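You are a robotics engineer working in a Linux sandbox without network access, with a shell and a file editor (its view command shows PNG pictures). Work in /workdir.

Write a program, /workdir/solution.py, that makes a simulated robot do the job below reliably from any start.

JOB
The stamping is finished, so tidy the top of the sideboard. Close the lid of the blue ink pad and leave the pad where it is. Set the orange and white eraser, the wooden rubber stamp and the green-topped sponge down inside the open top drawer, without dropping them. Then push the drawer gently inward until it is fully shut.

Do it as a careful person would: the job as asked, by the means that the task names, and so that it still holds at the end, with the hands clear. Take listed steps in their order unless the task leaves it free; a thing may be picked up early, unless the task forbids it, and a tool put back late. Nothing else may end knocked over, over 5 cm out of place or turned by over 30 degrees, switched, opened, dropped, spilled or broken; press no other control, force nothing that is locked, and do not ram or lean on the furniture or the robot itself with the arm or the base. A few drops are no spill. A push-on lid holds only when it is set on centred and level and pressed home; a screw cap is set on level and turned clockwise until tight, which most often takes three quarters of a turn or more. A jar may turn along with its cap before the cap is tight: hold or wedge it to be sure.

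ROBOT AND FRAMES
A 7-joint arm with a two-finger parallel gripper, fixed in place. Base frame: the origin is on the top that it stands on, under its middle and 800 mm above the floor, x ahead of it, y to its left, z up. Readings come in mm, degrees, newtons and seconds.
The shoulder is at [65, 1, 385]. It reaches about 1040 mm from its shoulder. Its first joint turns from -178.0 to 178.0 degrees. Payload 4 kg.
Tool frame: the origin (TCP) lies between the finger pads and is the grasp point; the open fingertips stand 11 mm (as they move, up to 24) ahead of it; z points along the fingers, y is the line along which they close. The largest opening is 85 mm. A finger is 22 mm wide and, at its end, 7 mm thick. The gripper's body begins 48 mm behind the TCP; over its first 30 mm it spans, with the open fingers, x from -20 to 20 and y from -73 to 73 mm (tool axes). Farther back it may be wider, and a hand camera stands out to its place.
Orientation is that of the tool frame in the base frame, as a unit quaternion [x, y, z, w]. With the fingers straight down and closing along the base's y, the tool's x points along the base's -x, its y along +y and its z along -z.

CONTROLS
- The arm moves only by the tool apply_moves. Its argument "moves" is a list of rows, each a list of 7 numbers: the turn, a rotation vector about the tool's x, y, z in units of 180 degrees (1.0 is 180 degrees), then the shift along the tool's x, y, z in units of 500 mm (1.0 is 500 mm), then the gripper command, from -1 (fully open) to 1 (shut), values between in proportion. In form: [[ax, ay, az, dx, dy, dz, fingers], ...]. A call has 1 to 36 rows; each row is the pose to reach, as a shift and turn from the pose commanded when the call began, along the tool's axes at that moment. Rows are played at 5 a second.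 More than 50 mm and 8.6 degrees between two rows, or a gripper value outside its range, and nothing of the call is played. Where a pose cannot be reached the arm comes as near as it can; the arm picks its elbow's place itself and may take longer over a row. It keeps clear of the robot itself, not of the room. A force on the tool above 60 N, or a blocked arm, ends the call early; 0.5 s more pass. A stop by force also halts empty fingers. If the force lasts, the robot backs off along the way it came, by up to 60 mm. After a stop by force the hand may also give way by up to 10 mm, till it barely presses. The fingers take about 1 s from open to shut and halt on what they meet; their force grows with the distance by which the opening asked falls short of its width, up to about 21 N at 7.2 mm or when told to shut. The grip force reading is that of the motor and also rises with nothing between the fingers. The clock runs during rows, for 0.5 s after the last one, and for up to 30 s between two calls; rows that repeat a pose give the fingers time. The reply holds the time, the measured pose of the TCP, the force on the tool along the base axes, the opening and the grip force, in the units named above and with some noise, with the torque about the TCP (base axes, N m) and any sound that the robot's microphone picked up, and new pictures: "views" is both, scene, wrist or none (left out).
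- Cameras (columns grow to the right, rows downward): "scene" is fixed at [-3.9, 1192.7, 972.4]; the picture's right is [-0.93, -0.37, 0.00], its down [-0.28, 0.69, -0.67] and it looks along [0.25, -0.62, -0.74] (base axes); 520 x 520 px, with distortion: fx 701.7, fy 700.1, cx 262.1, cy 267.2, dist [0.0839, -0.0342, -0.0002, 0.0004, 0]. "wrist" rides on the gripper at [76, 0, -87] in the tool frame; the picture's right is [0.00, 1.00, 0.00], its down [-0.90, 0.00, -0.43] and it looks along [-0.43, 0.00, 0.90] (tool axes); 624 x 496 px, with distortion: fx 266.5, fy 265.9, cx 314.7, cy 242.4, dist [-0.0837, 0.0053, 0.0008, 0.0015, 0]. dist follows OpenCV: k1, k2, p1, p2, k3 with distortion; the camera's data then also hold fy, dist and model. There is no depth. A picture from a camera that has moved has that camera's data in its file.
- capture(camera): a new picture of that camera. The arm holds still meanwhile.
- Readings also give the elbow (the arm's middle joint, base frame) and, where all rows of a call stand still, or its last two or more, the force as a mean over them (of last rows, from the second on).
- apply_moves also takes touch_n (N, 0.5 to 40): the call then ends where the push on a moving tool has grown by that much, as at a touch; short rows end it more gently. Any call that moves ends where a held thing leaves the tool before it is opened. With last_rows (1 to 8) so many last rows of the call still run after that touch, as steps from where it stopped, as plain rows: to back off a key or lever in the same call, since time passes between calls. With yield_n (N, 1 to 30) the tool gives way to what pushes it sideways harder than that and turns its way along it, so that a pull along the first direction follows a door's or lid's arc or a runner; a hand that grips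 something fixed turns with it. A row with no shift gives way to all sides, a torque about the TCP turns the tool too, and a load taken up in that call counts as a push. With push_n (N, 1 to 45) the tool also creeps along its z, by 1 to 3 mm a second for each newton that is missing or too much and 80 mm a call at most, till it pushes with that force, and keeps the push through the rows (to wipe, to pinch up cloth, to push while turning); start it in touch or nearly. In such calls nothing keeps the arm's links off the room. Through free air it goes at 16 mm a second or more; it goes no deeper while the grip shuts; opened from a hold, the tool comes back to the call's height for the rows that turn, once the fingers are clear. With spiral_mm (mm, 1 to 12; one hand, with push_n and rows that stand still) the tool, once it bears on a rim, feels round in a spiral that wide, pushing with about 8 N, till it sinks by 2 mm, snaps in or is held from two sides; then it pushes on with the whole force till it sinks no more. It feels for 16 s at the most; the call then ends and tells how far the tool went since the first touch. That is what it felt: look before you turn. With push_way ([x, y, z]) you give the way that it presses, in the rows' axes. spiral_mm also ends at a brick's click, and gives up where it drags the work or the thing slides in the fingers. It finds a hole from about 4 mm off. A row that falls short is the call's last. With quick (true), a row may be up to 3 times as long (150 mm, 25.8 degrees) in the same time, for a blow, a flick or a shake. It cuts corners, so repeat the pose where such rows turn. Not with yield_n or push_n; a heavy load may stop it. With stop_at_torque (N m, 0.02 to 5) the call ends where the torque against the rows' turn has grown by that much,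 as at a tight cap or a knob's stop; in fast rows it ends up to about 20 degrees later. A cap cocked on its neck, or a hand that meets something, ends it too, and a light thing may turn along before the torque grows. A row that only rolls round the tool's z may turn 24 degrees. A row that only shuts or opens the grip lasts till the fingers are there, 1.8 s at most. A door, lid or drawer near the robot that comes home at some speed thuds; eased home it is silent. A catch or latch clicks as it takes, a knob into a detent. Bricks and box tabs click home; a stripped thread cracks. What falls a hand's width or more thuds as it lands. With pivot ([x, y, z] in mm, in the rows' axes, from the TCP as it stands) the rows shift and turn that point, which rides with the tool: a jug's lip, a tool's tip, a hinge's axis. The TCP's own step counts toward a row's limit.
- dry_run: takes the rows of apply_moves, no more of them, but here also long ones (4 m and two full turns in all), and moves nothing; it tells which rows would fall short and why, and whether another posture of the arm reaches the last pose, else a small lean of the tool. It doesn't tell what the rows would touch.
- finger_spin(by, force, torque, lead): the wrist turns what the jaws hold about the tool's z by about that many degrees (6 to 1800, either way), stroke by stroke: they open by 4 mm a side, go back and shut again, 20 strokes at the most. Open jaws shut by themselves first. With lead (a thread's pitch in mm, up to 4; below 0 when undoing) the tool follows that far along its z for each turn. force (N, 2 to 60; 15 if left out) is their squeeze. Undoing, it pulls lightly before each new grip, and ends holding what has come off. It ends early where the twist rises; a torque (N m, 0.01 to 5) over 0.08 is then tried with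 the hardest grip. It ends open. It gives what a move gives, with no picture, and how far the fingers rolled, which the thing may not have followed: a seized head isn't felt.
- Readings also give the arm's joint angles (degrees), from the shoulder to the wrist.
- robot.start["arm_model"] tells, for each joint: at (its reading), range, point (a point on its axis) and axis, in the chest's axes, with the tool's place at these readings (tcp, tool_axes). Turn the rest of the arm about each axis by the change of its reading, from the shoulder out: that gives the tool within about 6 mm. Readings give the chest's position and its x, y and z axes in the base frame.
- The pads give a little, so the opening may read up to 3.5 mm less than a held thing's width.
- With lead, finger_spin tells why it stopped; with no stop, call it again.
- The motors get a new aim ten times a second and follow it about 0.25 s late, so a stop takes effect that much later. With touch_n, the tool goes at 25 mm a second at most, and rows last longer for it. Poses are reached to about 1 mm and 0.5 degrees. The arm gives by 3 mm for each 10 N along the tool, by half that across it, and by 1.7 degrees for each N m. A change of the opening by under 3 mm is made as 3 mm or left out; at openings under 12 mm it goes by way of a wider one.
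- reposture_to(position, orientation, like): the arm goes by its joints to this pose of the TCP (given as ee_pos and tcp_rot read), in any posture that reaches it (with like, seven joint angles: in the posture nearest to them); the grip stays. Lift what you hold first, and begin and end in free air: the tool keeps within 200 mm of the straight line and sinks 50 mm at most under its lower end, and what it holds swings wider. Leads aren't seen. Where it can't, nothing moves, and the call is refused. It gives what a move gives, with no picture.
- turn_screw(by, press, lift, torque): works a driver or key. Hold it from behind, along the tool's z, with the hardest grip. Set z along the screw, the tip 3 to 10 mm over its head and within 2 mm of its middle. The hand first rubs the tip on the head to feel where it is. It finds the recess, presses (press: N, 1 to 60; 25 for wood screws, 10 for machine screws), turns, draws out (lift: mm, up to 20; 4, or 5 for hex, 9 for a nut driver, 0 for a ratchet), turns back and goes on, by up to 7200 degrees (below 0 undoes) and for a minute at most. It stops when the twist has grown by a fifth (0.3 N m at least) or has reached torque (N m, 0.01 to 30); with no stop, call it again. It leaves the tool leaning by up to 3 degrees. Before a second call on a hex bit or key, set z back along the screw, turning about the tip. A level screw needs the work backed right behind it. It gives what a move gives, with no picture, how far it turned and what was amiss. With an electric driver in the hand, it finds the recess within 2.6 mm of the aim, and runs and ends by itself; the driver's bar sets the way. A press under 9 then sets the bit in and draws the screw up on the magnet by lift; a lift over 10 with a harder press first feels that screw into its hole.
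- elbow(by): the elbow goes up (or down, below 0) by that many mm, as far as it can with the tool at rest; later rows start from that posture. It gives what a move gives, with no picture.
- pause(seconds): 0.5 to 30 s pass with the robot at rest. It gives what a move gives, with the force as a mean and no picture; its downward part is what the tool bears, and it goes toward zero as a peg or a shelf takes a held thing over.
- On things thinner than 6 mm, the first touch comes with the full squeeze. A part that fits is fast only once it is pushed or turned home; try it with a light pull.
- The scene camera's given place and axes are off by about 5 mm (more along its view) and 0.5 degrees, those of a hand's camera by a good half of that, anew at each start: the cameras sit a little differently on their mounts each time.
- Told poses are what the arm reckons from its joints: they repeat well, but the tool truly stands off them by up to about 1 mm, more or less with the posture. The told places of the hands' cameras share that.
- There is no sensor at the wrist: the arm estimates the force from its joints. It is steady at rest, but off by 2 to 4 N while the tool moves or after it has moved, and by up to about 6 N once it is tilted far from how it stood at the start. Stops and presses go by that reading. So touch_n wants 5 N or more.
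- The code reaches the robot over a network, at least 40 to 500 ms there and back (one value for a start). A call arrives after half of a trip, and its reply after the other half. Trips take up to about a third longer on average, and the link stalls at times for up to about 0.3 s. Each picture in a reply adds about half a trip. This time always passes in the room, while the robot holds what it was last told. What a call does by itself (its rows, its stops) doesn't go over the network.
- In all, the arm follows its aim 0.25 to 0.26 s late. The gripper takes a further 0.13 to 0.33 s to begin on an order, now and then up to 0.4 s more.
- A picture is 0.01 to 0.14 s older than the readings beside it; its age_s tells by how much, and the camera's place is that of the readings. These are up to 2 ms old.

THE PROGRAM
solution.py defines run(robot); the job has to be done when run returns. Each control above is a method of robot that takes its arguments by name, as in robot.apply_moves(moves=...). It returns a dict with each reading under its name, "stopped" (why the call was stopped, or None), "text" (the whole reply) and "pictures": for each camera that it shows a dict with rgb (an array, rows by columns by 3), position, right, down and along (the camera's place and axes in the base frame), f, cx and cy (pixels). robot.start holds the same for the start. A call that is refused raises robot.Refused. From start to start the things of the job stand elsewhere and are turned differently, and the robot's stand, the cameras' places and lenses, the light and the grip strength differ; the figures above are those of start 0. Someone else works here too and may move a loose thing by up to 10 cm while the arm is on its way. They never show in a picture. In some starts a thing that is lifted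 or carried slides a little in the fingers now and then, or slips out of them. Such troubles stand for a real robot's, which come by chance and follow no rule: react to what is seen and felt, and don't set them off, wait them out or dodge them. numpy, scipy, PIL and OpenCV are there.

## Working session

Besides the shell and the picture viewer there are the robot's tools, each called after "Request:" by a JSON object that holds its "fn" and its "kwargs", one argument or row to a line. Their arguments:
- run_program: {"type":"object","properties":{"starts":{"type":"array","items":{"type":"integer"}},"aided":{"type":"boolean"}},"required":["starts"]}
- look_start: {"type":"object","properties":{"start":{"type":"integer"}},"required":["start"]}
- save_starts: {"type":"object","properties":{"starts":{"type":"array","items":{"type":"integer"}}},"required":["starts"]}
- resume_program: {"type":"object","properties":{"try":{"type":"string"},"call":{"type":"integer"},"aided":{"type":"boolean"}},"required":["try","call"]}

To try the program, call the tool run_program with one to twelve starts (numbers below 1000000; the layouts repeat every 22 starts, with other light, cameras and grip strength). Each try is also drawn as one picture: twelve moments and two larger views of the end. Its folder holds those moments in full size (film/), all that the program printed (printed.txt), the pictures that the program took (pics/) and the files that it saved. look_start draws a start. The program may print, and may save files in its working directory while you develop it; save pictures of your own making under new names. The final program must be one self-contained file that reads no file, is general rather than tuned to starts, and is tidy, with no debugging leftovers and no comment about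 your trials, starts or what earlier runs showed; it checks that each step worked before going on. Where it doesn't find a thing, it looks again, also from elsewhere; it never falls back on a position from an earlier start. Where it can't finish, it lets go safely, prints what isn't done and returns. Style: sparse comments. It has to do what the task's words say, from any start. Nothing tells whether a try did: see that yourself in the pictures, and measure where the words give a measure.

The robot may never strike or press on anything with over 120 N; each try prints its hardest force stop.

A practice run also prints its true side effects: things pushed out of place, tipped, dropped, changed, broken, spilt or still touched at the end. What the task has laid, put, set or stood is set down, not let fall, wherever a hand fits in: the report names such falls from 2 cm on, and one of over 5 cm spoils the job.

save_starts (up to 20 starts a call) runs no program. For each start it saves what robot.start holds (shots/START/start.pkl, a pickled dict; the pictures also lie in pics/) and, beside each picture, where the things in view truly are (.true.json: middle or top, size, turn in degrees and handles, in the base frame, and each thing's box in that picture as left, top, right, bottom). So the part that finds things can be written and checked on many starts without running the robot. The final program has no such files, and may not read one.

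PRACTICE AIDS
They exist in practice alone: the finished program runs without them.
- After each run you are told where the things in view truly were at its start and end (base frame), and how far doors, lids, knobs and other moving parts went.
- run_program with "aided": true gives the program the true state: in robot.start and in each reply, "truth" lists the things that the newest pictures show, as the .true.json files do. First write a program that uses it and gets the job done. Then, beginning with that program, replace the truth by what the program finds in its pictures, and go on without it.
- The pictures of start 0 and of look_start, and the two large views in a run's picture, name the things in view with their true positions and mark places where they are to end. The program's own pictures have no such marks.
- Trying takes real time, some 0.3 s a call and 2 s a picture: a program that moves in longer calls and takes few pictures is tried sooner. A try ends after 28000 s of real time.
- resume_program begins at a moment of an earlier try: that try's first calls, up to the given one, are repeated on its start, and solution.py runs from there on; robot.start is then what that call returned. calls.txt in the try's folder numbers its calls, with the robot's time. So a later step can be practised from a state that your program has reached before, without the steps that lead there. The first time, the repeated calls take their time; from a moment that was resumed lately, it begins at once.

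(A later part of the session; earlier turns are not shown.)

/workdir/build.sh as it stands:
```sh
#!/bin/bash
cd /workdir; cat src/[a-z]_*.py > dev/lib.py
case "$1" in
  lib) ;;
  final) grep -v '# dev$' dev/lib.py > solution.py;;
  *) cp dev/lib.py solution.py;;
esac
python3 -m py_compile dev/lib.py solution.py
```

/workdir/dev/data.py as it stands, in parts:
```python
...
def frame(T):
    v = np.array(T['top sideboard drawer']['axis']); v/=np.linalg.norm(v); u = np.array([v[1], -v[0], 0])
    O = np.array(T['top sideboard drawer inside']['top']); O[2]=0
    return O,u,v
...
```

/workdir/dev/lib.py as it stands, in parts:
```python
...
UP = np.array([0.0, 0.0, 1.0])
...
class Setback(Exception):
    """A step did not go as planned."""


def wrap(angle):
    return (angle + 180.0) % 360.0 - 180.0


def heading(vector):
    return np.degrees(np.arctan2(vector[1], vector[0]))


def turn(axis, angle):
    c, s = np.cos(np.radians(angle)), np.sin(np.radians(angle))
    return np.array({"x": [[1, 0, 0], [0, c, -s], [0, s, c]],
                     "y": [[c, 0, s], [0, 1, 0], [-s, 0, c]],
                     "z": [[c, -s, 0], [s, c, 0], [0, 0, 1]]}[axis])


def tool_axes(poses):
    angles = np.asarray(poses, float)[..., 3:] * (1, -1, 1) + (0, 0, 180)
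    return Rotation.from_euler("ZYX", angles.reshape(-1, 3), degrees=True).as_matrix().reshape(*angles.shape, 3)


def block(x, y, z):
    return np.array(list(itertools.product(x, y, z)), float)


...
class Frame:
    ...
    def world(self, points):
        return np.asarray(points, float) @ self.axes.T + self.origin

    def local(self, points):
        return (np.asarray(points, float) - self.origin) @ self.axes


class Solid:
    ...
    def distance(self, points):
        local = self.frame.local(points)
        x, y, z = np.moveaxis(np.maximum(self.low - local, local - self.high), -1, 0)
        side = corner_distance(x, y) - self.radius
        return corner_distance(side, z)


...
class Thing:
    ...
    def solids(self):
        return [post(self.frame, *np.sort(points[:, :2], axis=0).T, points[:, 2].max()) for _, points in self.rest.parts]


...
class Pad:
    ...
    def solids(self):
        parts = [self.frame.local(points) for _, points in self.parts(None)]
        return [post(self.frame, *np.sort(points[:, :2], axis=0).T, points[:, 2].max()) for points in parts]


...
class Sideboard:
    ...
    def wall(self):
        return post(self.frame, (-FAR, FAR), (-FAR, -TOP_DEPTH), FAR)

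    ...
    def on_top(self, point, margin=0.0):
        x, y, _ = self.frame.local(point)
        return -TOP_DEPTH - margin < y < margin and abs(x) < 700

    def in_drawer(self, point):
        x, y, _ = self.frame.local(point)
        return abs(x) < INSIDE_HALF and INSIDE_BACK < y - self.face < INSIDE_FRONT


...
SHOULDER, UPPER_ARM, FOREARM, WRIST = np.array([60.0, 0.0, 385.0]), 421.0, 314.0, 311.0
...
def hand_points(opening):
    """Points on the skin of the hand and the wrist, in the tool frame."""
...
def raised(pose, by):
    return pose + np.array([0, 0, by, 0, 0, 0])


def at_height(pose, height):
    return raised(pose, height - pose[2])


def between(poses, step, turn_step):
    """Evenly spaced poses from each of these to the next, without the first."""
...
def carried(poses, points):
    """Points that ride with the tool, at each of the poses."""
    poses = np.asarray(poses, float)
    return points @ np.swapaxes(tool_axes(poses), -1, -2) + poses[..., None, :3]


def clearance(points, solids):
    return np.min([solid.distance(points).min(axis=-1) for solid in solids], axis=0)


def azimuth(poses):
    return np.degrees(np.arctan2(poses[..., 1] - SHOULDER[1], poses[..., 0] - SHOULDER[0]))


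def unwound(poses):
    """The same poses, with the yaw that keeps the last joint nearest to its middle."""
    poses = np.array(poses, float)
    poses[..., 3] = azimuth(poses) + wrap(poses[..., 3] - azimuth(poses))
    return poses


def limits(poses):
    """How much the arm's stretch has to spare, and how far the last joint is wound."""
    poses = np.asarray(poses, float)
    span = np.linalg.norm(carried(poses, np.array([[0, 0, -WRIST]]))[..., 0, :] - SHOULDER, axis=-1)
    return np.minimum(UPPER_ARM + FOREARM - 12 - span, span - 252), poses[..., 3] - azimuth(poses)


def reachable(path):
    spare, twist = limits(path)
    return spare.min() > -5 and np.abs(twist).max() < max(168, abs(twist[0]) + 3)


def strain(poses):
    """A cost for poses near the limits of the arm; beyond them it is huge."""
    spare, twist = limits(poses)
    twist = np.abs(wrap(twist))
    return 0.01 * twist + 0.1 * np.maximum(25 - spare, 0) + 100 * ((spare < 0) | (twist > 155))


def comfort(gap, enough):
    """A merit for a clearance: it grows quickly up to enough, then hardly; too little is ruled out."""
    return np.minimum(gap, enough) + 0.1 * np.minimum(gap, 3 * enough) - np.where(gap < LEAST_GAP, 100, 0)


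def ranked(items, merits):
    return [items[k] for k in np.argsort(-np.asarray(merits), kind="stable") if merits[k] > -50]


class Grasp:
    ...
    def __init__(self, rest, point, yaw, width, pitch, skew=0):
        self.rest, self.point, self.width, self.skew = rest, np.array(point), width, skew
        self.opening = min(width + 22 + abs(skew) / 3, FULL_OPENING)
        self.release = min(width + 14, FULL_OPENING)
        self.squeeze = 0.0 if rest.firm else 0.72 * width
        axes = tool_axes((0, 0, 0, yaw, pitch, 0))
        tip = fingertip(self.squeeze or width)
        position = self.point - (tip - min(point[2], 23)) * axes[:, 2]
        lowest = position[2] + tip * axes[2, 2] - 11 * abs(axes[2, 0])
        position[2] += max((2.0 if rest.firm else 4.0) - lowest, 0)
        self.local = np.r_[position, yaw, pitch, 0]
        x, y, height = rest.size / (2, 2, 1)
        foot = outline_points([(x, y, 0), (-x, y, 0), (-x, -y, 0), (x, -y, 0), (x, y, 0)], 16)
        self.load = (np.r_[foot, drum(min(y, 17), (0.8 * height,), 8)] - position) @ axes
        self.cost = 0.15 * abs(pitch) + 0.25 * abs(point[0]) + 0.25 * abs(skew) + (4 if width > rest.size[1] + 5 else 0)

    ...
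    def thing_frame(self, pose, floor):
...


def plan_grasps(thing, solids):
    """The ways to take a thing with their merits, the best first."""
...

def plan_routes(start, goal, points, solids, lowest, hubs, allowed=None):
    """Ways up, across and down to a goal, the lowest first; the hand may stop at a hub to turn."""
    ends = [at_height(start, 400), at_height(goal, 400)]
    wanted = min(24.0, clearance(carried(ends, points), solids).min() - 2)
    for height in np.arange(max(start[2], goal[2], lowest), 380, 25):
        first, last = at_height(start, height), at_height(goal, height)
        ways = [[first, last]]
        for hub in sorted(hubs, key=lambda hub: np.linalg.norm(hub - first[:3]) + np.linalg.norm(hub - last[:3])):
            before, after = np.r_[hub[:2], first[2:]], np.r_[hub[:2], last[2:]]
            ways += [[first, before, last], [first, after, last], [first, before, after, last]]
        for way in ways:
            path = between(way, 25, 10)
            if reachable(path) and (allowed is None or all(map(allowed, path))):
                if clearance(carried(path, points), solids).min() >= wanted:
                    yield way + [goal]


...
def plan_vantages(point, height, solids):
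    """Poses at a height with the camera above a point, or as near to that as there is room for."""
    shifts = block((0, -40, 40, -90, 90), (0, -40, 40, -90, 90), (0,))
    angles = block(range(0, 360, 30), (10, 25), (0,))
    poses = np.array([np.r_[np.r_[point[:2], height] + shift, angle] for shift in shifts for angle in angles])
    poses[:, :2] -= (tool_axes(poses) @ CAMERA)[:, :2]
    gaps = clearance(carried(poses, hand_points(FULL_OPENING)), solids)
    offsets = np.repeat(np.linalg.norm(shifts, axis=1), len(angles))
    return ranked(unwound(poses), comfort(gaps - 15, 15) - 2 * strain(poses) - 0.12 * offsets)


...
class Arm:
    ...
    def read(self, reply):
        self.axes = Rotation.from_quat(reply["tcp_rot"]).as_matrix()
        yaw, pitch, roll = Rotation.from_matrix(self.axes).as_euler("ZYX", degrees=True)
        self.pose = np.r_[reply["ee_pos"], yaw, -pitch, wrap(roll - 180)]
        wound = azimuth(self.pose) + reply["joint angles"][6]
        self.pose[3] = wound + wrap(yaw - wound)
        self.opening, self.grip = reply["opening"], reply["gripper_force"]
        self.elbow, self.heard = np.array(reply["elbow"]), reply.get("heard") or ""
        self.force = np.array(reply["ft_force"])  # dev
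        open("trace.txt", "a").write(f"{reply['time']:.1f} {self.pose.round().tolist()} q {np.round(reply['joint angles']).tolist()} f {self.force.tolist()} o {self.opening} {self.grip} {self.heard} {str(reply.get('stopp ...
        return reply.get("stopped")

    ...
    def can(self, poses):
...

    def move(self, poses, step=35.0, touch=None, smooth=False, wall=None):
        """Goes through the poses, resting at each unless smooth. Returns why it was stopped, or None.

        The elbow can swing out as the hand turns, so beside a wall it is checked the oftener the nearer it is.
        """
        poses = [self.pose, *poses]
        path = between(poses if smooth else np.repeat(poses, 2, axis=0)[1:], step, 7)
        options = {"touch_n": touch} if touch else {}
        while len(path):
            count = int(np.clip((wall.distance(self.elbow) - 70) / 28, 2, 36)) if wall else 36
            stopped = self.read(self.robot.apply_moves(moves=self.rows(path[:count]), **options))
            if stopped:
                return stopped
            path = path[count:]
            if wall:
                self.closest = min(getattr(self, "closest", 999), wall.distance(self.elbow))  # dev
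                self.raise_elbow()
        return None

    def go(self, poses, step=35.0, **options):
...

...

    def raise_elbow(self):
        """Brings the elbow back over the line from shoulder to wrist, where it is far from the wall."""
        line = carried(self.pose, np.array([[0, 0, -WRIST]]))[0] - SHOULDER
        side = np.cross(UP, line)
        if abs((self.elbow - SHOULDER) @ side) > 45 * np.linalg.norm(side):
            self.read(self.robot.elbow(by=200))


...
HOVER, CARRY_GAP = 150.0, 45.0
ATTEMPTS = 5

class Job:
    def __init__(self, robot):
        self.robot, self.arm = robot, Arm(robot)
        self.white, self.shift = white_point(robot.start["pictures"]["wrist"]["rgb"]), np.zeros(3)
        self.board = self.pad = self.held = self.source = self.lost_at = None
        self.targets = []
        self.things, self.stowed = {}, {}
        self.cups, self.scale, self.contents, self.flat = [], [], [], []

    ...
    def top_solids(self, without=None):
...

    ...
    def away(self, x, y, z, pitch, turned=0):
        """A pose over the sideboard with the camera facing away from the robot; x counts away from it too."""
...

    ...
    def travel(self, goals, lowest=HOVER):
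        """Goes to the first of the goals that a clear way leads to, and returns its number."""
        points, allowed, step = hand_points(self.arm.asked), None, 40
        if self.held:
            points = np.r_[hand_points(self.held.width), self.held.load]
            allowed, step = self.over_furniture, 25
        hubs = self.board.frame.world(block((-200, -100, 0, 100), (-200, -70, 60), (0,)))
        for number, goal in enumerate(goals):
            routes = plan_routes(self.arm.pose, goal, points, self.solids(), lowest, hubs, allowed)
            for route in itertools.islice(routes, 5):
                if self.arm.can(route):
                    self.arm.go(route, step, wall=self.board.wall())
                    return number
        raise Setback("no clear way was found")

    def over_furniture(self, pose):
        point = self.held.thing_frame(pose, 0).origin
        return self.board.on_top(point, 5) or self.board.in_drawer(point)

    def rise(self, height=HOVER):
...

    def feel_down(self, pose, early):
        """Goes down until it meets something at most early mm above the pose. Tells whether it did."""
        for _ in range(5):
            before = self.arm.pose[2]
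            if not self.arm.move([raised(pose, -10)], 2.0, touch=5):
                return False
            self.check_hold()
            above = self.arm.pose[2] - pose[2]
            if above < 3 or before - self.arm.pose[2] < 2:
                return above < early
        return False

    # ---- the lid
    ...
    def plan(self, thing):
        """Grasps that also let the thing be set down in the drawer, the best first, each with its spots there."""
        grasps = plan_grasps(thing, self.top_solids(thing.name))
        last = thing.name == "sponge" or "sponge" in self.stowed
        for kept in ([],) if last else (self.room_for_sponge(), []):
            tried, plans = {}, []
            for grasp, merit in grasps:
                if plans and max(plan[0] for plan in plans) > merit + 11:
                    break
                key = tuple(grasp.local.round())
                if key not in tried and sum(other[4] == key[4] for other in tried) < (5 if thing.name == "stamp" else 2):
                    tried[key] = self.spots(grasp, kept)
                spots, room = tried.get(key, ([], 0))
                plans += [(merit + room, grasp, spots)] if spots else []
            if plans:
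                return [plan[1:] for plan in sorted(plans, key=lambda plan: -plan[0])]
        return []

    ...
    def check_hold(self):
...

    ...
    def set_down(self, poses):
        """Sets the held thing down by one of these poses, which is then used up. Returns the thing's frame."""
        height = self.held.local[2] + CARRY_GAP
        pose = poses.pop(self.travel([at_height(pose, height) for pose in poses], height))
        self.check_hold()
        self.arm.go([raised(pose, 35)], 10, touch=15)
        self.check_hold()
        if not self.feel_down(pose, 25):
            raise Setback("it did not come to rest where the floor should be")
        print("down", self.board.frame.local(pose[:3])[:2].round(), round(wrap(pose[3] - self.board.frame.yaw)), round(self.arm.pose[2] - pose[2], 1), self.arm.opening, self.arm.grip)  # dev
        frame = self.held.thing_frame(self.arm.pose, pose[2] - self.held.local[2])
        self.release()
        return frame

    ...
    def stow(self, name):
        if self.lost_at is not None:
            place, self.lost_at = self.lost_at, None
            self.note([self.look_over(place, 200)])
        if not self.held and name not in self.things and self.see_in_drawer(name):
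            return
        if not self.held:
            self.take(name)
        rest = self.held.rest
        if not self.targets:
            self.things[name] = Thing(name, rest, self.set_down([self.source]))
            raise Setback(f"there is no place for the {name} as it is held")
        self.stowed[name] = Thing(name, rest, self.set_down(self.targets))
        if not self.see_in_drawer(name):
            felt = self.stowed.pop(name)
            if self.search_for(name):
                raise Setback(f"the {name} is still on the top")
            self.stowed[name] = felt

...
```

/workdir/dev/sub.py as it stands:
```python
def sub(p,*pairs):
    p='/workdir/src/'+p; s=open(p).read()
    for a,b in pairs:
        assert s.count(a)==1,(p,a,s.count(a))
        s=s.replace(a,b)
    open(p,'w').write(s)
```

```bash
cd /workdir; grep -v DRY runs/018_start124/trace.txt | cut -c1-170 | sed -n 1,118p
```

```text
0.0 [431, 196, 298, 180, -0, 0] q [4, 26, -34, 100, 16, 59, 136] f [0, 0, 0] o 85.2 0.1  None
1.2 [431, 196, 298, 180, -0, 0] q [4, 26, -34, 100, 16, 59, 136] f [0.2, -0.3, 0] o 85.2 0.1  None
3.0 [431, 196, 298, 180, -0, 0] q [4, 26, -34, 100, 16, 59, 136] f [0.3, -0.2, -0.1] o 85.2 0.1  None
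4.2 [431, 196, 298, 180, -0, 0] q [10, 24, -24, 100, 11, 58, 142] f [0.3, 0.1, 0.3] o 85.2 0.0  None
5.2 [398, 226, 298, 167, 1, -0] q [17, 22, -22, 102, 9, 58, 124] f [1.3, 1.4, -0.8] o 85.2 0.0  None
6.1 [398, 226, 297, 167, 1, -0] q [16, 22, -22, 102, 8, 58, 125] f [1.2, 1.5, -0.8] o 85.2 0.0  None
7.1 [365, 257, 298, 153, 3, 0] q [22, 22, -21, 103, 5, 58, 108] f [1.6, 0.3, -2.5] o 85.2 0.1  None
8.0 [366, 257, 298, 153, 3, 0] q [22, 22, -21, 103, 5, 58, 108] f [2, 0.4, -2.1] o 85.2 0.0  None
9.1 [333, 287, 297, 140, 4, -0] q [28, 20, -19, 104, 3, 56, 91] f [1.5, 1.5, 0.4] o 85.2 0.1  None
10.1 [301, 318, 298, 126, 6, 0] q [34, 20, -18, 106, 0, 54, 75] f [-0.8, -0.6, -0.3] o 85.2 0.0  None
11.1 [268, 347, 298, 113, 7, 0] q [41, 19, -17, 107, -1, 51, 56] f [1.1, -0.2, 0.1] o 85.2 0.0  None
12.5 [219, 394, 298, 92, 10, 0] q [54, 18, -13, 109, -1, 45, 26] f [0.4, 1.2, -0.1] o 85.2 0.1  None
14.2 [153, 454, 298, 65, 13, -0] q [82, 20, 1, 106, 4, 43, -18] f [2.1, 0, -0.1] o 85.2 0.1  None
16.9 [105, 500, 230, 45, 15, 0] q [87, 31, -7, 102, 23, 38, -64] f [0.6, 1.6, -0.7] o 85.2 0.0  None
17.7 [106, 499, 230, 45, 15, -0] q [87, 31, -6, 103, 23, 38, -65] f [1, 1.4, -0.2] o 85.2 0.0  None
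20.4 [131, 519, 231, 93, 15, 0] q [60, 35, -30, 101, 26, 35, -10] f [0, 0.3, -1.2] o 85.2 0.1  None
21.6 [131, 519, 231, 93, 15, 0] q [66, 33, -21, 102, 16, 33, -2] f [0.8, -1, 0] o 85.2 0.0  None
23.6 [157, 538, 230, 141, 15, -0] q [48, 46, -43, 88, 21, 50, 49] f [0.2, -0.6, -1] o 85.2 0.0  None
25.9 [156, 538, 230, 141, 15, -0] q [72, 38, 0, 88, -18, 49, 80] f [0.9, 0.5, 0.5] o 85.2 0.1  None
28.3 [186, 561, 230, 196, 15, -0] q [66, 52, -11, 61, -4, 76, 124] f [0.2, 0.6, -0.5] o 85.2 0.0  None
29.9 [193, 567, 230, 210, 15, 0] q [66, 55, -13, 54, 1, 82, 134] f [1.5, 0.7, -0.7] o 85.2 0.1  None
32.3 [232, 529, 300, 175, 15, 0] q [60, 42, -8, 66, -9, 77, 111] f [0.4, 0.6, -1.5] o 85.2 0.0  None
34.3 [286, 476, 299, 127, 15, 0] q [57, 31, 2, 86, -19, 59, 81] f [-0.4, -0.5, 1] o 85.2 0.1  None
36.1 [333, 430, 300, 86, 15, 0] q [63, 25, 15, 99, -21, 47, 49] f [3.6, 0.2, 0.3] o 85.2 0.2  None
37.9 [378, 385, 300, 44, 15, -0] q [75, 24, 32, 102, -17, 43, 9] f [1.1, 0.2, -1.1] o 85.2 0.1  None
39.4 [378, 386, 300, 45, 15, -0] q [64, 22, 17, 102, -7, 42, 0] f [2.1, 0.8, 1.8] o 85.2 0.1  None
40.5 [378, 385, 300, 45, 15, -0] q [64, 22, 17, 102, -7, 42, 0] f [2, 0.8, 1.7] o 85.2 0.1  None
42.8 [282, 289, 301, 44, 3, 0] q [66, 13, 16, 114, -5, 51, -3] f [1.8, 1, 0.7] o 85.2 0.1  None
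44.2 [258, 267, 300, 44, -0, -0] q [67, 11, 16, 116, -4, 53, -5] f [-0.9, 0.2, -1] o 85.2 0.1  None
49.4 [258, 267, 300, 44, -0, -0] q [67, 11, 16, 116, -4, 53, -5] f [-0.8, 0.4, -1] o 85.2 0.0  None
51.3 [333, 256, 299, 36, 15, 0] q [62, 8, 19, 123, -1, 35, -7] f [0.4, -1.4, 0.3] o 85.2 0.1  None
52.7 [385, 250, 263, 30, 25, -0] q [58, 13, 19, 131, -0, 12, -9] f [-0.7, 0, 0.3] o 85.2 0.1  None
53.9 [382, 250, 190, 30, 25, 0] q [48, 25, 9, 136, -3, -6, -7] f [1.7, 0.7, -0.9] o 85.2 0.1  None
56.9 [382, 250, 190, 30, 25, 0] q [48, 24, 9, 136, -3, -6, -7] f [1.9, 0.6, -1.1] o 0.0 27.5  None
58.4 [400, 250, 190, 36, 15, -0] q [36, 26, -0, 124, 2, 15, -2] f [-0.1, 0, 0.2] o 0.0 27.2  None
59.6 [426, 249, 190, 44, 0, -0] q [32, 34, -2, 105, 2, 42, 8] f [0.4, 0.8, -1.4] o 0.0 26.6  None
60.6 [426, 249, 170, 45, -0, 0] q [32, 36, -2, 105, 2, 39, 9] f [1.1, 0.5, 1.3] o 0.0 27.2  None
61.6 [427, 249, 150, 44, 0, -0] q [33, 38, -2, 106, 2, 35, 8] f [0.2, 0.3, -0.4] o 0.0 27.0  None
63.5 [425, 249, 114, 44, 0, -0] q [33, 42, -2, 107, 2, 30, 8] f [0.3, 0.7, 0.6] o 0.0 27.3  None
65.3 [427, 248, 90, 45, -0, 0] q [33, 46, -2, 107, 3, 27, 8] f [1.3, 0.6, 0.4] o 0.0 27.2  None
70.5 [360, 318, 58, 44, -0, 0] q [46, 49, 0, 109, 0, 22, -3] f [-0.1, 0, 0.4] o 0.0 27.1  None
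73.8 [360, 318, 39, 45, -0, 0] q [46, 52, -0, 108, 0, 20, -2] f [1.3, -0.1, 0.1] o 0.0 30.9 thud stopped in row 13: the force on the tool changed by as much as was ask
75.5 [360, 317, 151, 44, -0, 0] q [46, 38, -0, 108, 0, 35, -2] f [0.4, 0.1, -1.1] o 0.0 27.5  None
77.9 [360, 317, 149, 44, -0, 0] q [46, 38, -0, 108, 0, 35, -2] f [0.5, -0.2, -2.3] o 85.2 0.0  None
79.6 [364, 304, 191, 41, 5, 0] q [45, 30, 0, 112, 0, 32, -4] f [1.1, 0.6, -0.8] o 85.2 0.1  None
81.0 [382, 251, 190, 30, 25, 0] q [49, 25, 10, 136, -0, -5, -10] f [-0.1, 1.3, -0.9] o 85.2 0.1  None
82.2 [382, 250, 190, 30, 25, -0] q [50, 25, 11, 136, -1, -5, -10] f [0.4, 1.7, -0.2] o 85.2 0.0  None
85.0 [382, 250, 190, 30, 25, -0] q [50, 25, 11, 136, -1, -5, -10] f [0.5, 1.6, -0.3] o 85.2 0.1  None
86.7 [360, 250, 190, 44, 25, -0] q [36, 23, -2, 139, 10, -7, -5] f [0.1, -0.8, -1.8] o 85.2 0.0  None
88.0 [326, 252, 190, 64, 25, -0] q [15, 25, -22, 140, 28, -6, 1] f [-0.2, -1.2, -0.5] o 85.2 0.1  None
90.4 [325, 252, 190, 64, 25, 0] q [32, 23, -1, 141, 67, -13, -38] f [2.4, -0.8, 1.2] o 85.2 0.0  None
91.7 [292, 252, 189, 85, 24, -0] q [24, 23, -7, 140, 98, -16, -47] f [1.7, 1.3, 1] o 85.2 0.0  None
92.7 [269, 254, 190, 98, 24, 0] q [25, 23, -5, 139, 113, -22, -48] f [0.5, -0.1, -0.4] o 85.2 0.0  None
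93.7 [247, 256, 189, 112, 24, -0] q [27, 24, -5, 137, 122, -26, -46] f [0.9, -0.6, -0.1] o 85.2 0.1  None
94.7 [224, 255, 190, 125, 23, -0] q [30, 24, -4, 135, 132, -30, -44] f [-0.5, 0.8, 0.8] o 85.2 0.0  None
95.8 [201, 257, 190, 139, 23, 0] q [34, 25, -4, 133, 140, -33, -43] f [1.6, 1.1, 0] o 85.2 0.0  None
97.0 [168, 258, 190, 159, 23, 0] q [39, 26, -6, 130, 149, -38, -39] f [1.1, -0.3, 0.5] o 85.2 0.0  None
98.2 [134, 260, 189, 180, 23, -0] q [46, 27, -9, 128, 157, -40, -35] f [0, 1.3, -0.5] o 85.2 0.0  None
99.5 [88, 261, 190, 207, 22, 0] q [61, 29, -8, 124, 165, -45, -29] f [0.5, 1.4, 0.8] o 85.2 0.0  None
101.3 [32, 264, 189, 241, 22, -0] q [87, 30, 2, 120, 167, -51, -14] f [-1.1, 0.7, -0.5] o 85.2 0.1  None
102.3 [32, 263, 150, 241, 22, 0] q [92, 36, 9, 122, 161, -45, -7] f [0.7, -1.6, -0.4] o 85.2 0.2  None
104.6 [32, 263, 150, 241, 22, 0] q [92, 36, 8, 122, 161, -45, -7] f [0.8, -1.4, -0.4] o 51.1 0.1  None
106.4 [31, 261, 80, 239, 22, -0] q [88, 46, 5, 123, 156, -33, -2] f [1.8, -0.5, 0.1] o 51.1 0.0  None
109.9 [29, 262, 29, 239, 22, 0] q [87, 54, 3, 122, 153, -26, 0] f [0, -0.9, -0.3] o 51.1 0.0  None
111.9 [29, 262, 30, 239, 22, 0] q [87, 54, 3, 122, 153, -26, 0] f [0.2, -0.7, 1.5] o 22.1 41.0  None
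113.7 [30, 261, 73, 239, 22, 0] q [90, 47, 6, 123, 154, -33, -2] f [1.3, 1.2, -1] o 22.1 40.5  None
117.0 [136, 285, 173, 239, 22, 0] q [83, 36, 17, 113, 164, -55, 4] f [0.1, 0.7, -1.4] o 22.1 40.7  None
117.9 [136, 285, 173, 239, 22, 0] q [83, 36, 17, 113, 164, -55, 4] f [0.1, 1, -0.8] o 22.1 41.1  None
120.3 [139, 400, 174, 177, 22, 0] q [80, 39, 24, 108, 137, -56, -31] f [0.1, 1, -0.9] o 22.1 41.0  None
121.5 [140, 399, 174, 177, 22, 0] q [73, 38, 14, 107, 143, -52, -36] f [0, 0.9, -0.2] o 22.1 40.9  None
123.7 [142, 500, 174, 121, 22, -0] q [85, 38, 22, 110, 120, -35, -77] f [0.5, 2.6, -0.6] o 22.1 41.2  None
125.0 [143, 500, 173, 121, 22, -0] q [77, 37, 9, 110, 129, -29, -84] f [1.9, 0.7, -0.8] o 22.1 40.7  None
127.4 [145, 564, 98, 87, 22, 0] q [88, 48, 12, 105, 115, -12, -112] f [1.5, 0.9, -1] o 22.1 40.8  None
128.4 [145, 564, 74, 87, 22, 0] q [82, 51, 3, 105, 111, -5, -106] f [-0.1, -0.1, 0] o 22.1 40.6  None
138.6 [146, 564, -161, 86, 22, -0] q [63, 88, -26, 90, 138, 24, -110] f [1.3, -0.4, -0.5] o 22.1 40.4  None
140.8 [146, 564, -172, 86, 22, 0] q [62, 89, -26, 88, 138, 24, -109] f [1.9, 0.7, 0.2] o 22.1 41.1  stopped in row 8: the force on the tool changed by as much as was aske
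142.3 [146, 565, -174, 86, 22, -0] q [62, 89, -26, 88, 138, 24, -109] f [1.2, -0.3, 1.4] o 22.1 40.4  stopped in row 5: the force on the tool changed by as much as was as
143.8 [145, 564, -176, 86, 22, 0] q [62, 90, -27, 88, 139, 25, -109] f [0.9, 0.3, 0.1] o 22.1 40.5  stopped in row 4: the force on the tool changed by as much as was aske
145.1 [146, 565, -177, 86, 22, -0] q [62, 90, -26, 88, 137, 24, -108] f [1.3, -0.6, 0.9] o 22.1 40.4  stopped in row 3: the force on the tool changed by as much as was as
146.7 [145, 564, -177, 86, 22, -0] q [62, 90, -27, 88, 138, 24, -108] f [0.5, -0.4, 1.3] o 36.8 0.1  None
148.4 [145, 564, -136, 86, 22, -0] q [62, 84, -27, 92, 134, 24, -107] f [0.3, 0.1, 1.2] o 36.8 0.1  None
151.2 [146, 565, 110, 86, 22, -0] q [92, 48, 18, 105, 112, -16, -112] f [1.8, -0.1, 1.5] o 36.8 0.0  None
153.2 [146, 565, 110, 86, 22, -0] q [92, 48, 17, 105, 112, -15, -112] f [1.3, 0.3, 0.5] o 85.2 0.0  None
156.7 [145, 486, 130, 90, 25, -0] q [54, 45, -31, 121, 115, 15, -95] f [-0.3, -1, 0.2] o 85.2 0.0  None
158.7 [144, 486, 130, 90, 25, -0] q [64, 41, -17, 122, 144, 8, -127] f [0.9, -0.2, -0.1] o 85.2 0.0  None
161.8 [144, 486, 130, 90, 25, -0] q [64, 41, -17, 122, 144, 8, -127] f [0.8, -0.4, 0.1] o 85.2 0.0  None
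163.8 [259, 402, 150, 116, 4, 0] q [72, 38, 16, 108, 156, -35, -104] f [2, 0.4, -0.3] o 85.2 0.0  None
165.2 [281, 386, 150, 121, -0, 0] q [76, 40, 23, 106, 157, -39, -98] f [2, 1, 0.9] o 85.2 0.0  None
166.5 [281, 386, 150, 121, 0, 0] q [68, 38, 11, 106, 168, -37, -108] f [1.2, 0.6, -0.2] o 85.2 0.0  None
168.6 [281, 386, 150, 121, 0, 0] q [68, 39, 11, 106, 168, -37, -108] f [1.1, 0.7, -0.3] o 54.0 0.1  None
170.2 [283, 385, 122, 123, -0, -0] q [71, 42, 17, 107, 160, -33, -99] f [1.6, 0.9, 1.2] o 54.0 0.1  None
174.1 [283, 385, 61, 123, 0, 0] q [70, 50, 16, 107, 152, -27, -91] f [1.5, -1.1, 0.1] o 54.0 0.0  None
176.1 [283, 385, 62, 123, 0, 0] q [70, 50, 16, 107, 152, -27, -91] f [1.5, -0.9, 0.8] o 31.2 40.8  None
177.9 [283, 385, 106, 123, -0, -0] q [72, 44, 19, 108, 155, -32, -95] f [0.9, 0.1, -1] o 31.2 40.5  None
180.0 [283, 385, 106, 123, -0, -0] q [72, 44, 19, 108, 155, -32, -95] f [1.1, 0, -1] o 31.2 40.7  None
181.5 [283, 385, 106, 123, -0, -0] q [64, 44, 7, 107, 171, -30, -109] f [1.6, 0, 0.9] o 31.2 41.2  None
183.6 [283, 385, 106, 123, -0, -0] q [64, 44, 7, 107, 171, -30, -109] f [1.6, 0, 0.8] o 31.2 40.4  None
185.7 [283, 385, 106, 123, -0, -0] q [64, 44, 7, 107, 171, -30, -109] f [1.6, 0, 0.9] o 31.2 40.7  None
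187.8 [283, 385, 106, 123, -0, -0] q [64, 44, 7, 107, 171, -30, -109] f [1.5, -0.1, 0.7] o 31.2 40.8  None
190.1 [283, 385, 106, 123, -0, -0] q [64, 44, 7, 107, 171, -30, -109] f [1.6, 0, 0.9] o 31.2 40.5  None
192.0 [283, 385, 106, 123, -0, -0] q [66, 44, 9, 107, 168, -30, -106] f [0.3, 0.2, 0.8] o 31.2 40.9  None
193.2 [282, 385, 97, 123, 0, 0] q [66, 45, 10, 107, 166, -29, -103] f [1, -0.4, -0.1] o 31.2 40.9  None
197.9 [284, 386, 61, 123, 0, 0] q [70, 50, 16, 107, 152, -27, -91] f [0.7, 1.2, 0.9] o 31.2 40.6  stopped in row 20: the force on the tool changed by as much as was ask
199.7 [284, 386, 61, 123, 0, 0] q [70, 50, 16, 107, 152, -27, -91] f [0.6, 1.1, 0.4] o 45.6 0.0  None
201.5 [284, 385, 101, 123, 0, -0] q [73, 45, 19, 108, 153, -32, -93] f [0.9, 1.1, -1.3] o 45.6 0.0  None
202.5 [284, 385, 110, 123, 0, -0] q [73, 44, 20, 107, 154, -33, -93] f [1.4, 0.3, -0.4] o 45.6 0.1  None
204.5 [284, 385, 110, 123, 0, -0] q [73, 44, 20, 107, 154, -33, -93] f [1.4, 0.4, -0.6] o 85.2 0.0  None
207.0 [255, 300, 150, 78, 0, 0] q [80, 34, 33, 124, 144, -31, -123] f [1.9, 0.6, -0.4] o 85.2 0.1  None
208.1 [255, 301, 150, 78, 0, 0] q [75, 33, 25, 123, 151, -29, -130] f [3.5, 0.4, -1.1] o 85.2 0.0  None
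210.3 [232, 227, 150, 39, -0, 0] q [77, 29, 32, 136, 138, -23, -150] f [1.7, -1.2, 0.4] o 85.2 0.1  None
211.6 [232, 227, 150, 39, -0, 0] q [70, 28, 23, 136, 149, -20, -161] f [1.4, 0.9, -0.1] o 85.2 0.1  None
212.4 [232, 227, 150, 39, -0, 0] q [70, 28, 23, 136, 148, -20, -161] f [1.3, 1.7, 0.2] o 85.2 0.0  None
213.3 [232, 227, 150, 39, -0, 0] q [70, 28, 23, 136, 148, -20, -161] f [1.3, 1.6, 0.1] o 85.2 0.2  None
214.8 [232, 227, 150, 39, -0, 0] q [70, 28, 23, 136, 148, -20, -161] f [1.3, 1.7, 0.1] o 82.3 0.1  None
216.6 [232, 227, 87, 39, -0, 0] q [58, 39, 7, 138, 128, -6, -142] f [1.1, -0.2, 0.2] o 82.3 0.1  None
220.6 [232, 226, 26, 39, -0, 0] q [44, 53, -12, 136, 131, 12, -144] f [1.5, -0.3, -0.9] o 82.3 0.2  None
222.6 [233, 227, 28, 39, 0, -0] q [44, 52, -12, 136, 131, 12, -143] f [2.4, 0.5, 4.5] o 45.1 7.9  None
224.4 [233, 226, 70, 39, -0, 0] q [52, 43, -0, 137, 125, 0, -139] f [1.4, 1.7, -1.8] o 44.9 6.8  None
```

```bash
cd /workdir/dev
python - <<'E'
from sub import sub
sub('a_head.py',('''    """A step did not go as planned."""
''','''    """A step did not go as planned."""


class NoWay(Setback):
    """None of the goals can be reached."""
'''))
sub('d_plan.py',
('''def unwound(poses):
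    """The same poses, with the yaw that keeps the last joint nearest to its middle."""
    poses = np.array(poses, float)
    poses[..., 3] = azimuth(poses) + wrap(poses[..., 3] - azimuth(poses))
    return poses


def limits(poses):
    """How much the arm's stretch has to spare, and how far the last joint is wound."""
    poses = np.asarray(poses, float)
    span = np.linalg.norm(carried(poses, np.array([[0, 0, -WRIST]]))[..., 0, :] - SHOULDER, axis=-1)
    return np.minimum(UPPER_ARM + FOREARM - 12 - span, span - 252), poses[..., 3] - azimuth(poses)


def reachable(path):
    spare, twist = limits(path)
    return spare.min() > -5 and np.abs(twist).max() < max(168, abs(twist[0]) + 3)
''','''def unwound(poses, middle=0.0):
    """The same poses, with the yaw that keeps the last joint nearest to its middle."""
    poses = np.array(poses, float)
    poses[..., 3] = azimuth(poses) + middle + wrap(poses[..., 3] - azimuth(poses) - middle)
    return poses


def shoulder_to_wrist(poses):
    return poses[..., :3] - WRIST * tool_axes(poses)[..., 2] - SHOULDER


def limits(poses):
    """How much the arm's stretch has to spare, and how far the hand is twisted."""
    poses = np.asarray(poses, float)
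    span = np.linalg.norm(shoulder_to_wrist(poses), axis=-1)
    return np.minimum(UPPER_ARM + FOREARM - 12 - span, span - 252), poses[..., 3] - azimuth(poses)


def bend(poses):
    """How far the wrist is bent inward, with the elbow up. Near zero it can flip over."""
    line, fingers = shoulder_to_wrist(poses), tool_axes(poses)[..., 2]
    span, out = np.linalg.norm(line, axis=-1), np.linalg.norm(line[..., :2], axis=-1)
    dip = np.arccos(np.clip((FOREARM ** 2 + span ** 2 - UPPER_ARM ** 2) / (2 * FOREARM * span), -1, 1))
    slope = np.arctan2(fingers[..., 2], (fingers * line)[..., :2].sum(axis=-1) / out)
    return np.degrees(np.arctan2(line[..., 2], out) - dip - slope)


def reachable(path, middle):
    spare, twist = limits(path)
    return spare.min() > -5 and np.abs(twist - middle).max() < max(168, abs(twist[0] - middle) + 3)
'''),
('''def plan_routes(start, goal, points, solids, lowest, hubs, allowed=None):
    """Ways up, across and down to a goal, the lowest first; the hand may stop at a hub to turn."""
''','''def plan_routes(start, goal, points, solids, lowest, hubs, allowed):
    """Ways up, across and down to a goal, the lowest first; the hand may stop at a hub to turn."""
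'''),
('''            if reachable(path) and (allowed is None or all(map(allowed, path))):
                if clearance(carried(path, points), solids).min() >= wanted:
                    yield way + [goal]
''','''            if allowed(path) and clearance(carried(path, points), solids).min() >= wanted:
                yield way + [goal]
'''),
('''    return ranked(unwound(poses), comfort(gaps - 15, 15) - 2 * strain(poses) - 0.12 * offsets)
''','''    costs = 2 * strain(poses) + 0.3 * np.maximum(20 - bend(poses), 0) + 0.12 * offsets
    return ranked(unwound(poses), comfort(gaps - 15, 15) - costs)
'''))
sub('e_arm.py',
('''        wound = azimuth(self.pose) + reply["joint angles"][6]
        self.pose[3] = wound + wrap(yaw - wound)
''','''        self.joints = np.array(reply["joint angles"])
        self.pose = unwound(self.pose, self.joints[4] + self.joints[6])
        self.flip = 180 * np.sign(self.joints[4]) if abs(self.joints[4]) > 90 and self.joints[5] < 0 else 0
'''),
('''        poses = [self.pose, *poses]
        path = between(poses if smooth''','''        poses = np.array([self.pose, *poses])
        poses[1:, 3] -= 360 * np.round((poses[1, 3] - poses[0, 3]) / 360)
        path = between(poses if smooth'''),
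('''        line = carried(self.pose, np.array([[0, 0, -WRIST]]))[0] - SHOULDER
        side = np.cross(UP, line)
''','''        side = np.cross(UP, shoulder_to_wrist(self.pose))
'''),
('''    def raise_elbow(self):''','''    def flip_back(self):
        like = self.joints * (1, 1, 1, 1, 1, -1, 1) + (0, 0, 0, 0, -self.flip, 0, self.flip)
        stopped = self.read(self.robot.reposture_to(position=self.pose[:3].tolist(), like=like.tolist(),
                                                    orientation=Rotation.from_matrix(self.axes).as_quat().tolist()))
        if stopped:
            raise Setback(stopped)

    def raise_elbow(self):'''),
('''f {self.force.tolist()} o''','''w {round(float(self.wall.distance(np.array(reply['elbow'])))) if hasattr(self, 'wall') else 0} f {self.force.tolist()} o'''),
('''                self.closest = min(''','''                self.wall = wall  # dev
                self.closest = min('''))
sub('f_job.py',
('''ATTEMPTS = 5''','''ATTEMPTS = 7'''),
('''        self.targets = []
''','''        self.targets, self.spurned = [], set()
'''),
('''        points, allowed, step = hand_points(self.arm.asked), None, 40
        if self.held:
            points = np.r_[hand_points(self.held.width), self.held.load]
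            allowed, step = self.over_furniture, 25
        hubs = self.board.frame.world(block((-200, -100, 0, 100), (-200, -70, 60), (0,)))
        for number, goal in enumerate(goals):
            routes = plan_routes(self.arm.pose, goal, points, self.solids(), lowest, hubs, allowed)
            for route in itertools.islice(routes, 5):
                if self.arm.can(route):
                    self.arm.go(route, step, wall=self.board.wall())
                    return number
        raise Setback("no clear way was found")

    def over_furniture(self, pose):
        point = self.held.thing_frame(pose, 0).origin
        return self.board.on_top(point, 5) or self.board.in_drawer(point)
''','''        if self.arm.flip and not self.held:
            self.right_wrist()
        return self.take_route(goals, lowest)

    def take_route(self, goals, lowest):
        points = np.r_[hand_points(self.held.width), self.held.load] if self.held else hand_points(self.arm.asked)
        hubs = self.board.frame.world(block((-200, -100, 0, 100), (-200, -70, 60), (0,)))
        for number, goal in enumerate(goals):
            routes = plan_routes(self.arm.pose, unwound(goal, self.arm.flip), points, self.solids(), lowest, hubs, self.allowed)
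            for route in itertools.islice(routes, 5):
                if self.arm.can(route):
                    self.arm.go(route, 25 if self.held else 40, wall=self.board.wall())
                    return number
        raise NoWay("no clear way was found")

    def allowed(self, path):
        """A load stays over the furniture, and an empty hand keeps its wrist bent."""
        if not reachable(path, self.arm.flip):
            return False
        if not self.held:
            return bend(path).min() > 8
        points = [self.held.thing_frame(pose, 0).origin for pose in path]
        return all(self.board.on_top(point, 5) or self.board.in_drawer(point) for point in points)

    def right_wrist(self):
        """Turns a flipped wrist back, in the free air over the drawer."""
        x, y, z = self.away(-60, 90, 240, 0)[:3]
        outward = heading((x, y) - SHOULDER[:2])
        self.take_route([np.r_[x, y, z, outward + self.arm.flip / 2, 0, self.arm.flip / 9]], HOVER)
        if self.arm.flip:
            self.arm.flip_back()
'''),
('''        for _ in range(5):
            before = self.arm.pose[2]
            if not self.arm.move([raised(pose, -10)], 2.0, touch=5):
                return False
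            self.check_hold()
            above = self.arm.pose[2] - pose[2]
            if above < 3 or before - self.arm.pose[2] < 2:
                return above < early
        return False
''','''        for force in (5, 10, 10, 10):
            before = self.arm.pose[2]
            if not self.arm.move([raised(pose, -10)], 2.0, touch=force):
                return False
            self.check_hold()
            above = self.arm.pose[2] - pose[2]
            if above < min(early, 5) or force > 5 and before - self.arm.pose[2] < 2:
                return above < early
        return False
'''),
('''        """Goes down until it meets something at most early mm above the pose. Tells whether it did."""
''','''        """Goes down until it meets something at most early mm above the pose, and tells whether it did.

        A light touch that comes early may be the joints' friction, so it is tried again more firmly.
        """
'''),
('''        grasps = plan_grasps(thing, self.top_solids(thing.name))
''','''        grasps = [option for option in plan_grasps(thing, self.top_solids(thing.name)) if option[0].key not in self.spurned]
'''),
('''                key = tuple(grasp.local.round())
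                if key not in tried and sum(other[4] == key[4] for other in tried) < (5 if thing.name == "stamp" else 2):
''','''                key = grasp.key
                if key not in tried and sum(other[4] == key[4] for other in tried) < (5 if thing.name == "stamp" else 2):
'''),
('''        pose = poses.pop(self.travel([at_height(pose, height) for pose in poses], height))
''','''        try:
            pose = poses.pop(self.travel([at_height(pose, height) for pose in poses], height))
        except NoWay:
            poses.clear()
            raise
'''),
('''        if not self.targets:
''','''        if not self.targets:
            self.spurned.add(self.held.key)
'''))
sub('d_plan.py',('''        self.local = np.r_[position, yaw, pitch, 0]
''','''        self.local = np.r_[position, yaw, pitch, 0]
        self.key = tuple(self.local.round())
'''))
E
cd ..; ./build.sh; cd dev; python - <<'E'
from lib import *
for p in ([382, 250, 190, 30, 25, 0],[258, 267, 300, 44, 0, 0],[146, 564, -172, 86, 22, 0],[32, 263, 150, 241, 22, 0],[105,500,240,85+90,0,20],[105,500,240,85+90,0,-20],[105,500,240,85-90,0,-20],[105,500,240,85-90,0,0]):
    print(p, bend(np.array(p,float)).round())
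E
cat exp1.py | head -30; grep -n "^10[0-9] \|^9[0-9] " ../runs/018_start124/calls.txt
```

```text
[382, 250, 190, 30, 25, 0] -5.0
[258, 267, 300, 44, 0, 0] 53.0
[146, 564, -172, 86, 22, 0] -15.0
[32, 263, 150, 241, 22, 0] 43.0
[105, 500, 240, 175, 0, 20] 86.0
[105, 500, 240, 175, 0, -20] 22.0
[105, 500, 240, -5, 0, -20] 86.0
[105, 500, 240, -5, 0, 0] 56.0


def run(robot):
    arm = Arm(robot)
    board = Sideboard(299, 479, 45, 220)

    eraser = Thing("eraser", THINGS["eraser"][2][0], Frame(151, 189, -168))
    g = plan_grasps(eraser, ROBOT + [board.wall()])[0][0]
    goal = np.array([158, 190, 190, 192, 22, 0.])
    print(arm.pose.round(), goal.round(), board.frame.local(arm.elbow).round(), np.round(robot.start["joint angles"]))
    for pose in between([arm.pose, goal], 60, 14):
        rows = arm.rows(between([arm.pose, pose], 40, 7))
        r = robot.apply_moves(moves=rows); s = arm.read(r)
        print(arm.pose.round(), board.frame.local(arm.elbow).round(), np.round(r["joint angles"]), str(s)[:40])
        if board.frame.local(arm.elbow)[1] < -300:
            r = robot.elbow(by=200); arm.read(r)
            print("  elbow", board.frame.local(arm.elbow).round(), np.round(r["joint angles"]), r["text"][:100])
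90:90 127.4 s apply_moves
91:91 128.4 s apply_moves
92:92 138.6 s apply_moves
93:93 140.8 s apply_moves
94:94 142.3 s apply_moves
95:95 143.8 s apply_moves
96:96 145.1 s apply_moves
97:97 146.7 s apply_moves
98:98 148.4 s apply_moves
99:99 151.2 s apply_moves
100:100 153.2 s apply_moves
101:101 153.5 s dry_run
102:102 156.7 s apply_moves
103:103 158.7 s elbow
104:104 158.8 s capture
105:105 161.8 s apply_moves
106:106 161.8 s dry_run
107:107 163.8 s apply_moves
108:108 165.2 s apply_moves
109:109 166.5 s elbow
```

```bash
cd /workdir/dev; python - <<'E'
from sub import sub
sub('f_job.py',('0, self.arm.flip / 9]]','0, -self.arm.flip / 9]]'))
E
cd ..; ./build.sh lib; cat > dev/exp2.py <<'E'


def run(robot):
    job = Job.__new__(Job)
    job.robot, job.arm = robot, Arm(robot)
    job.white, job.shift = (0, 0), np.zeros(3)
    job.board, job.pad, job.held = Sideboard(228, 475, 44.7, 219), None, None
    job.things, job.stowed = {}, {}
    job.cups, job.scale, job.contents, job.flat = [], [], [], []
    arm = job.arm
    arm.asked = 0
    pose = at_height(arm.pose, -195.5)
    print(job.feel_down(pose, 25), arm.pose.round())
    robot.capture(camera="wrist")
    arm.fingers(36)
    arm.move([raised(arm.pose, 40)], 8)
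    job.rise(110)
    arm.fingers(85)
    job.travel([job.away(-30, 90, 200, 0)])
    print(open("trace.txt").read())
E
cat dev/lib.py dev/exp2.py > solution.py
```

```text
(no output)
```

Request:
{"fn": "resume_program", "kwargs": {
  "try": "018_start124",
  "call": 92
}}

```text
start 124: the program ran to its end; ended at 180 s after 18 calls; force stops 0; side effects: none; picture: runs/019_start124/film.png
truly, at the start (base frame, mm): ink pad lid middle [407.0, 274.0, 40.0], turned to 110.2 degrees (shut 0.0, open 180.0); eraser middle [13.0, 245.0, 6.0], turned 37.0 degrees; top sideboard drawer inside top [214.0, 493.0, -224.0], turned -135.0 degrees; rubber stamp middle [282.0, 388.0, 39.0], turned -147.0 degrees; sponge middle [233.0, 228.0, 16.0]; top sideboard drawer middle [173.0, 534.0, -170.0], slid to 220.0 (shut 0.0, open 308.0); tumbler middle [383.0, 170.0, 46.0], turned -135.0 degrees; mug middle [277.0, 79.0, 48.0], turned -165.0 degrees; ink pad middle [368.0, 312.0, 6.0], turned 135.0 degrees
truly, at the end (base frame, mm): ink pad lid middle [368.0, 312.0, 13.0], turned to -0.0 degrees (shut 0.0, open 180.0); eraser middle [147.0, 587.0, -219.0], turned -94.0 degrees; top sideboard drawer inside top [214.0, 493.0, -224.0], turned -135.0 degrees; rubber stamp middle [282.0, 388.0, 39.0], turned -147.0 degrees; sponge middle [233.0, 228.0, 16.0]; top sideboard drawer middle [173.0, 534.0, -170.0], slid to 220.0 (shut 0.0, open 308.0); ink pad middle [368.0, 312.0, 6.0], turned 135.0 degrees; letter scale tare button middle [445.0, 623.0, 19.0], slid to -0.0 (shut 0.0, open 2.0); marker pen middle [131.0, 500.0, -216.0], turned -50.0 degrees; marker pen cap middle [92.0, 467.0, -216.0], turned -50.0 degrees; index card middle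 [276.0, 559.0, -223.0], turned 135.0 degrees
truly, parts that move: ink pad lid turns from 0 (shut) to 180 (open) degrees: 110.2 at the start, -0 to 110.2 on the way, -0 at the end; top sideboard drawer slides from 0 (shut) to 308 (open) mm: 220 at the start, 220 to 220 on the way, 220 at the end; letter scale tare button slides from 0 (shut) to 2 (open) mm: -0 at the start, -0 to -0 on the way, -0 at the end; middle sideboard drawer slides from 0 (shut) to 308 (open) mm: 0 at the start, 0 to 0 on the way, 0 at the end; right sideboard door turns from 0 (shut) to 108 (open) degrees: 0 at the start, 0 to 0 on the way, 0 at the end
True [ 145.  564. -195.   86.   22.   -0.]
138.6 [145, 564, -161, 86, 22, -0] q [63, 88, -26, 90, 138, 24, -110] w 0 f [1.3, -0.4, -0.5] o 22.1 41.3  None
140.8 [146, 565, -171, 86, 22, 0] q [62, 89, -26, 88, 138, 24, -110] w 0 f [1.2, -1.6, 2.2] o 22.1 41.0  stopped in row 8: the force on the tool changed by as much as was aske
144.8 [145, 564, -195, 86, 22, -0] q [62, 92, -27, 86, 139, 25, -108] w 0 f [1.6, -0.1, 4.1] o 22.1 41.1  stopped in row 17: the force on the tool changed by as much as was ask
146.5 [145, 564, -195, 86, 22, -0] q [62, 93, -27, 86, 139, 25, -108] w 0 f [1.4, 1, 2.3] o 35.5 0.0  None
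148.3 [146, 564, -156, 86, 22, -0] q [62, 87, -26, 90, 137, 25, -109] w 0 f [-0.1, -0.2, 1.1] o 35.5 0.1  None
151.3 [145, 565, 111, 87, 22, -0] q [92, 48, 18, 105, 113, -16, -112] w 0 f [2.1, -0.4, 1.4] o 35.5 0.1  None
153.3 [145, 565, 110, 87, 22, -0] q [92, 48, 18, 105, 113, -16, -112] w 0 f [2.3, -0.5, 1.3] o 85.2 0.2  None
156.4 [134, 531, 239, 130, 11, -10] q [102, 34, 31, 100, 149, -39, -106] w 0 f [0.2, -0.4, 0.2] o 85.2 0.0  None
157.6 [134, 530, 240, 130, 11, -10] q [97, 32, 23, 100, 156, -37, -112] w 372 f [0.9, 1.2, 1.1] o 85.2 0.1  None
160.6 [122, 497, 240, 173, -0, -20] q [89, 26, 9, 112, 169, -22, -80] w 322 f [2.1, 0.7, -1.2] o 85.2 0.1  None
170.4 [122, 497, 240, 173, -0, -20] q [88, 26, 6, 112, -6, 22, 96] w 319 f [0.6, -0.6, 0.5] o 85.2 0.1  None
172.7 [129, 504, 241, 132, 0, -14] q [99, 31, 16, 100, 2, 39, 45] w 371 f [3.4, 0, -0.8] o 85.2 0.0  None
175.3 [140, 515, 240, 65, -0, -3] q [100, 40, 29, 84, -18, 61, -3] w 418 f [2.3, 0, -0.4] o 85.2 0.0  None
176.4 [140, 515, 240, 65, -0, -3] q [96, 39, 22, 84, -13, 60, -6] w 403 f [1.9, -0.7, -0.5] o 85.2 0.1  None
178.4 [144, 517, 199, 45, -0, -0] q [95, 42, 24, 87, -20, 55, -20] w 414 f [0.7, -0.8, -0.5] o 85.2 0.0  None
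179.6 [144, 518, 199, 45, -0, -0] q [90, 42, 15, 87, -12, 53, -26] w 392 f [1.2, -0.8, 0.2] o 85.2 0.1  None
```

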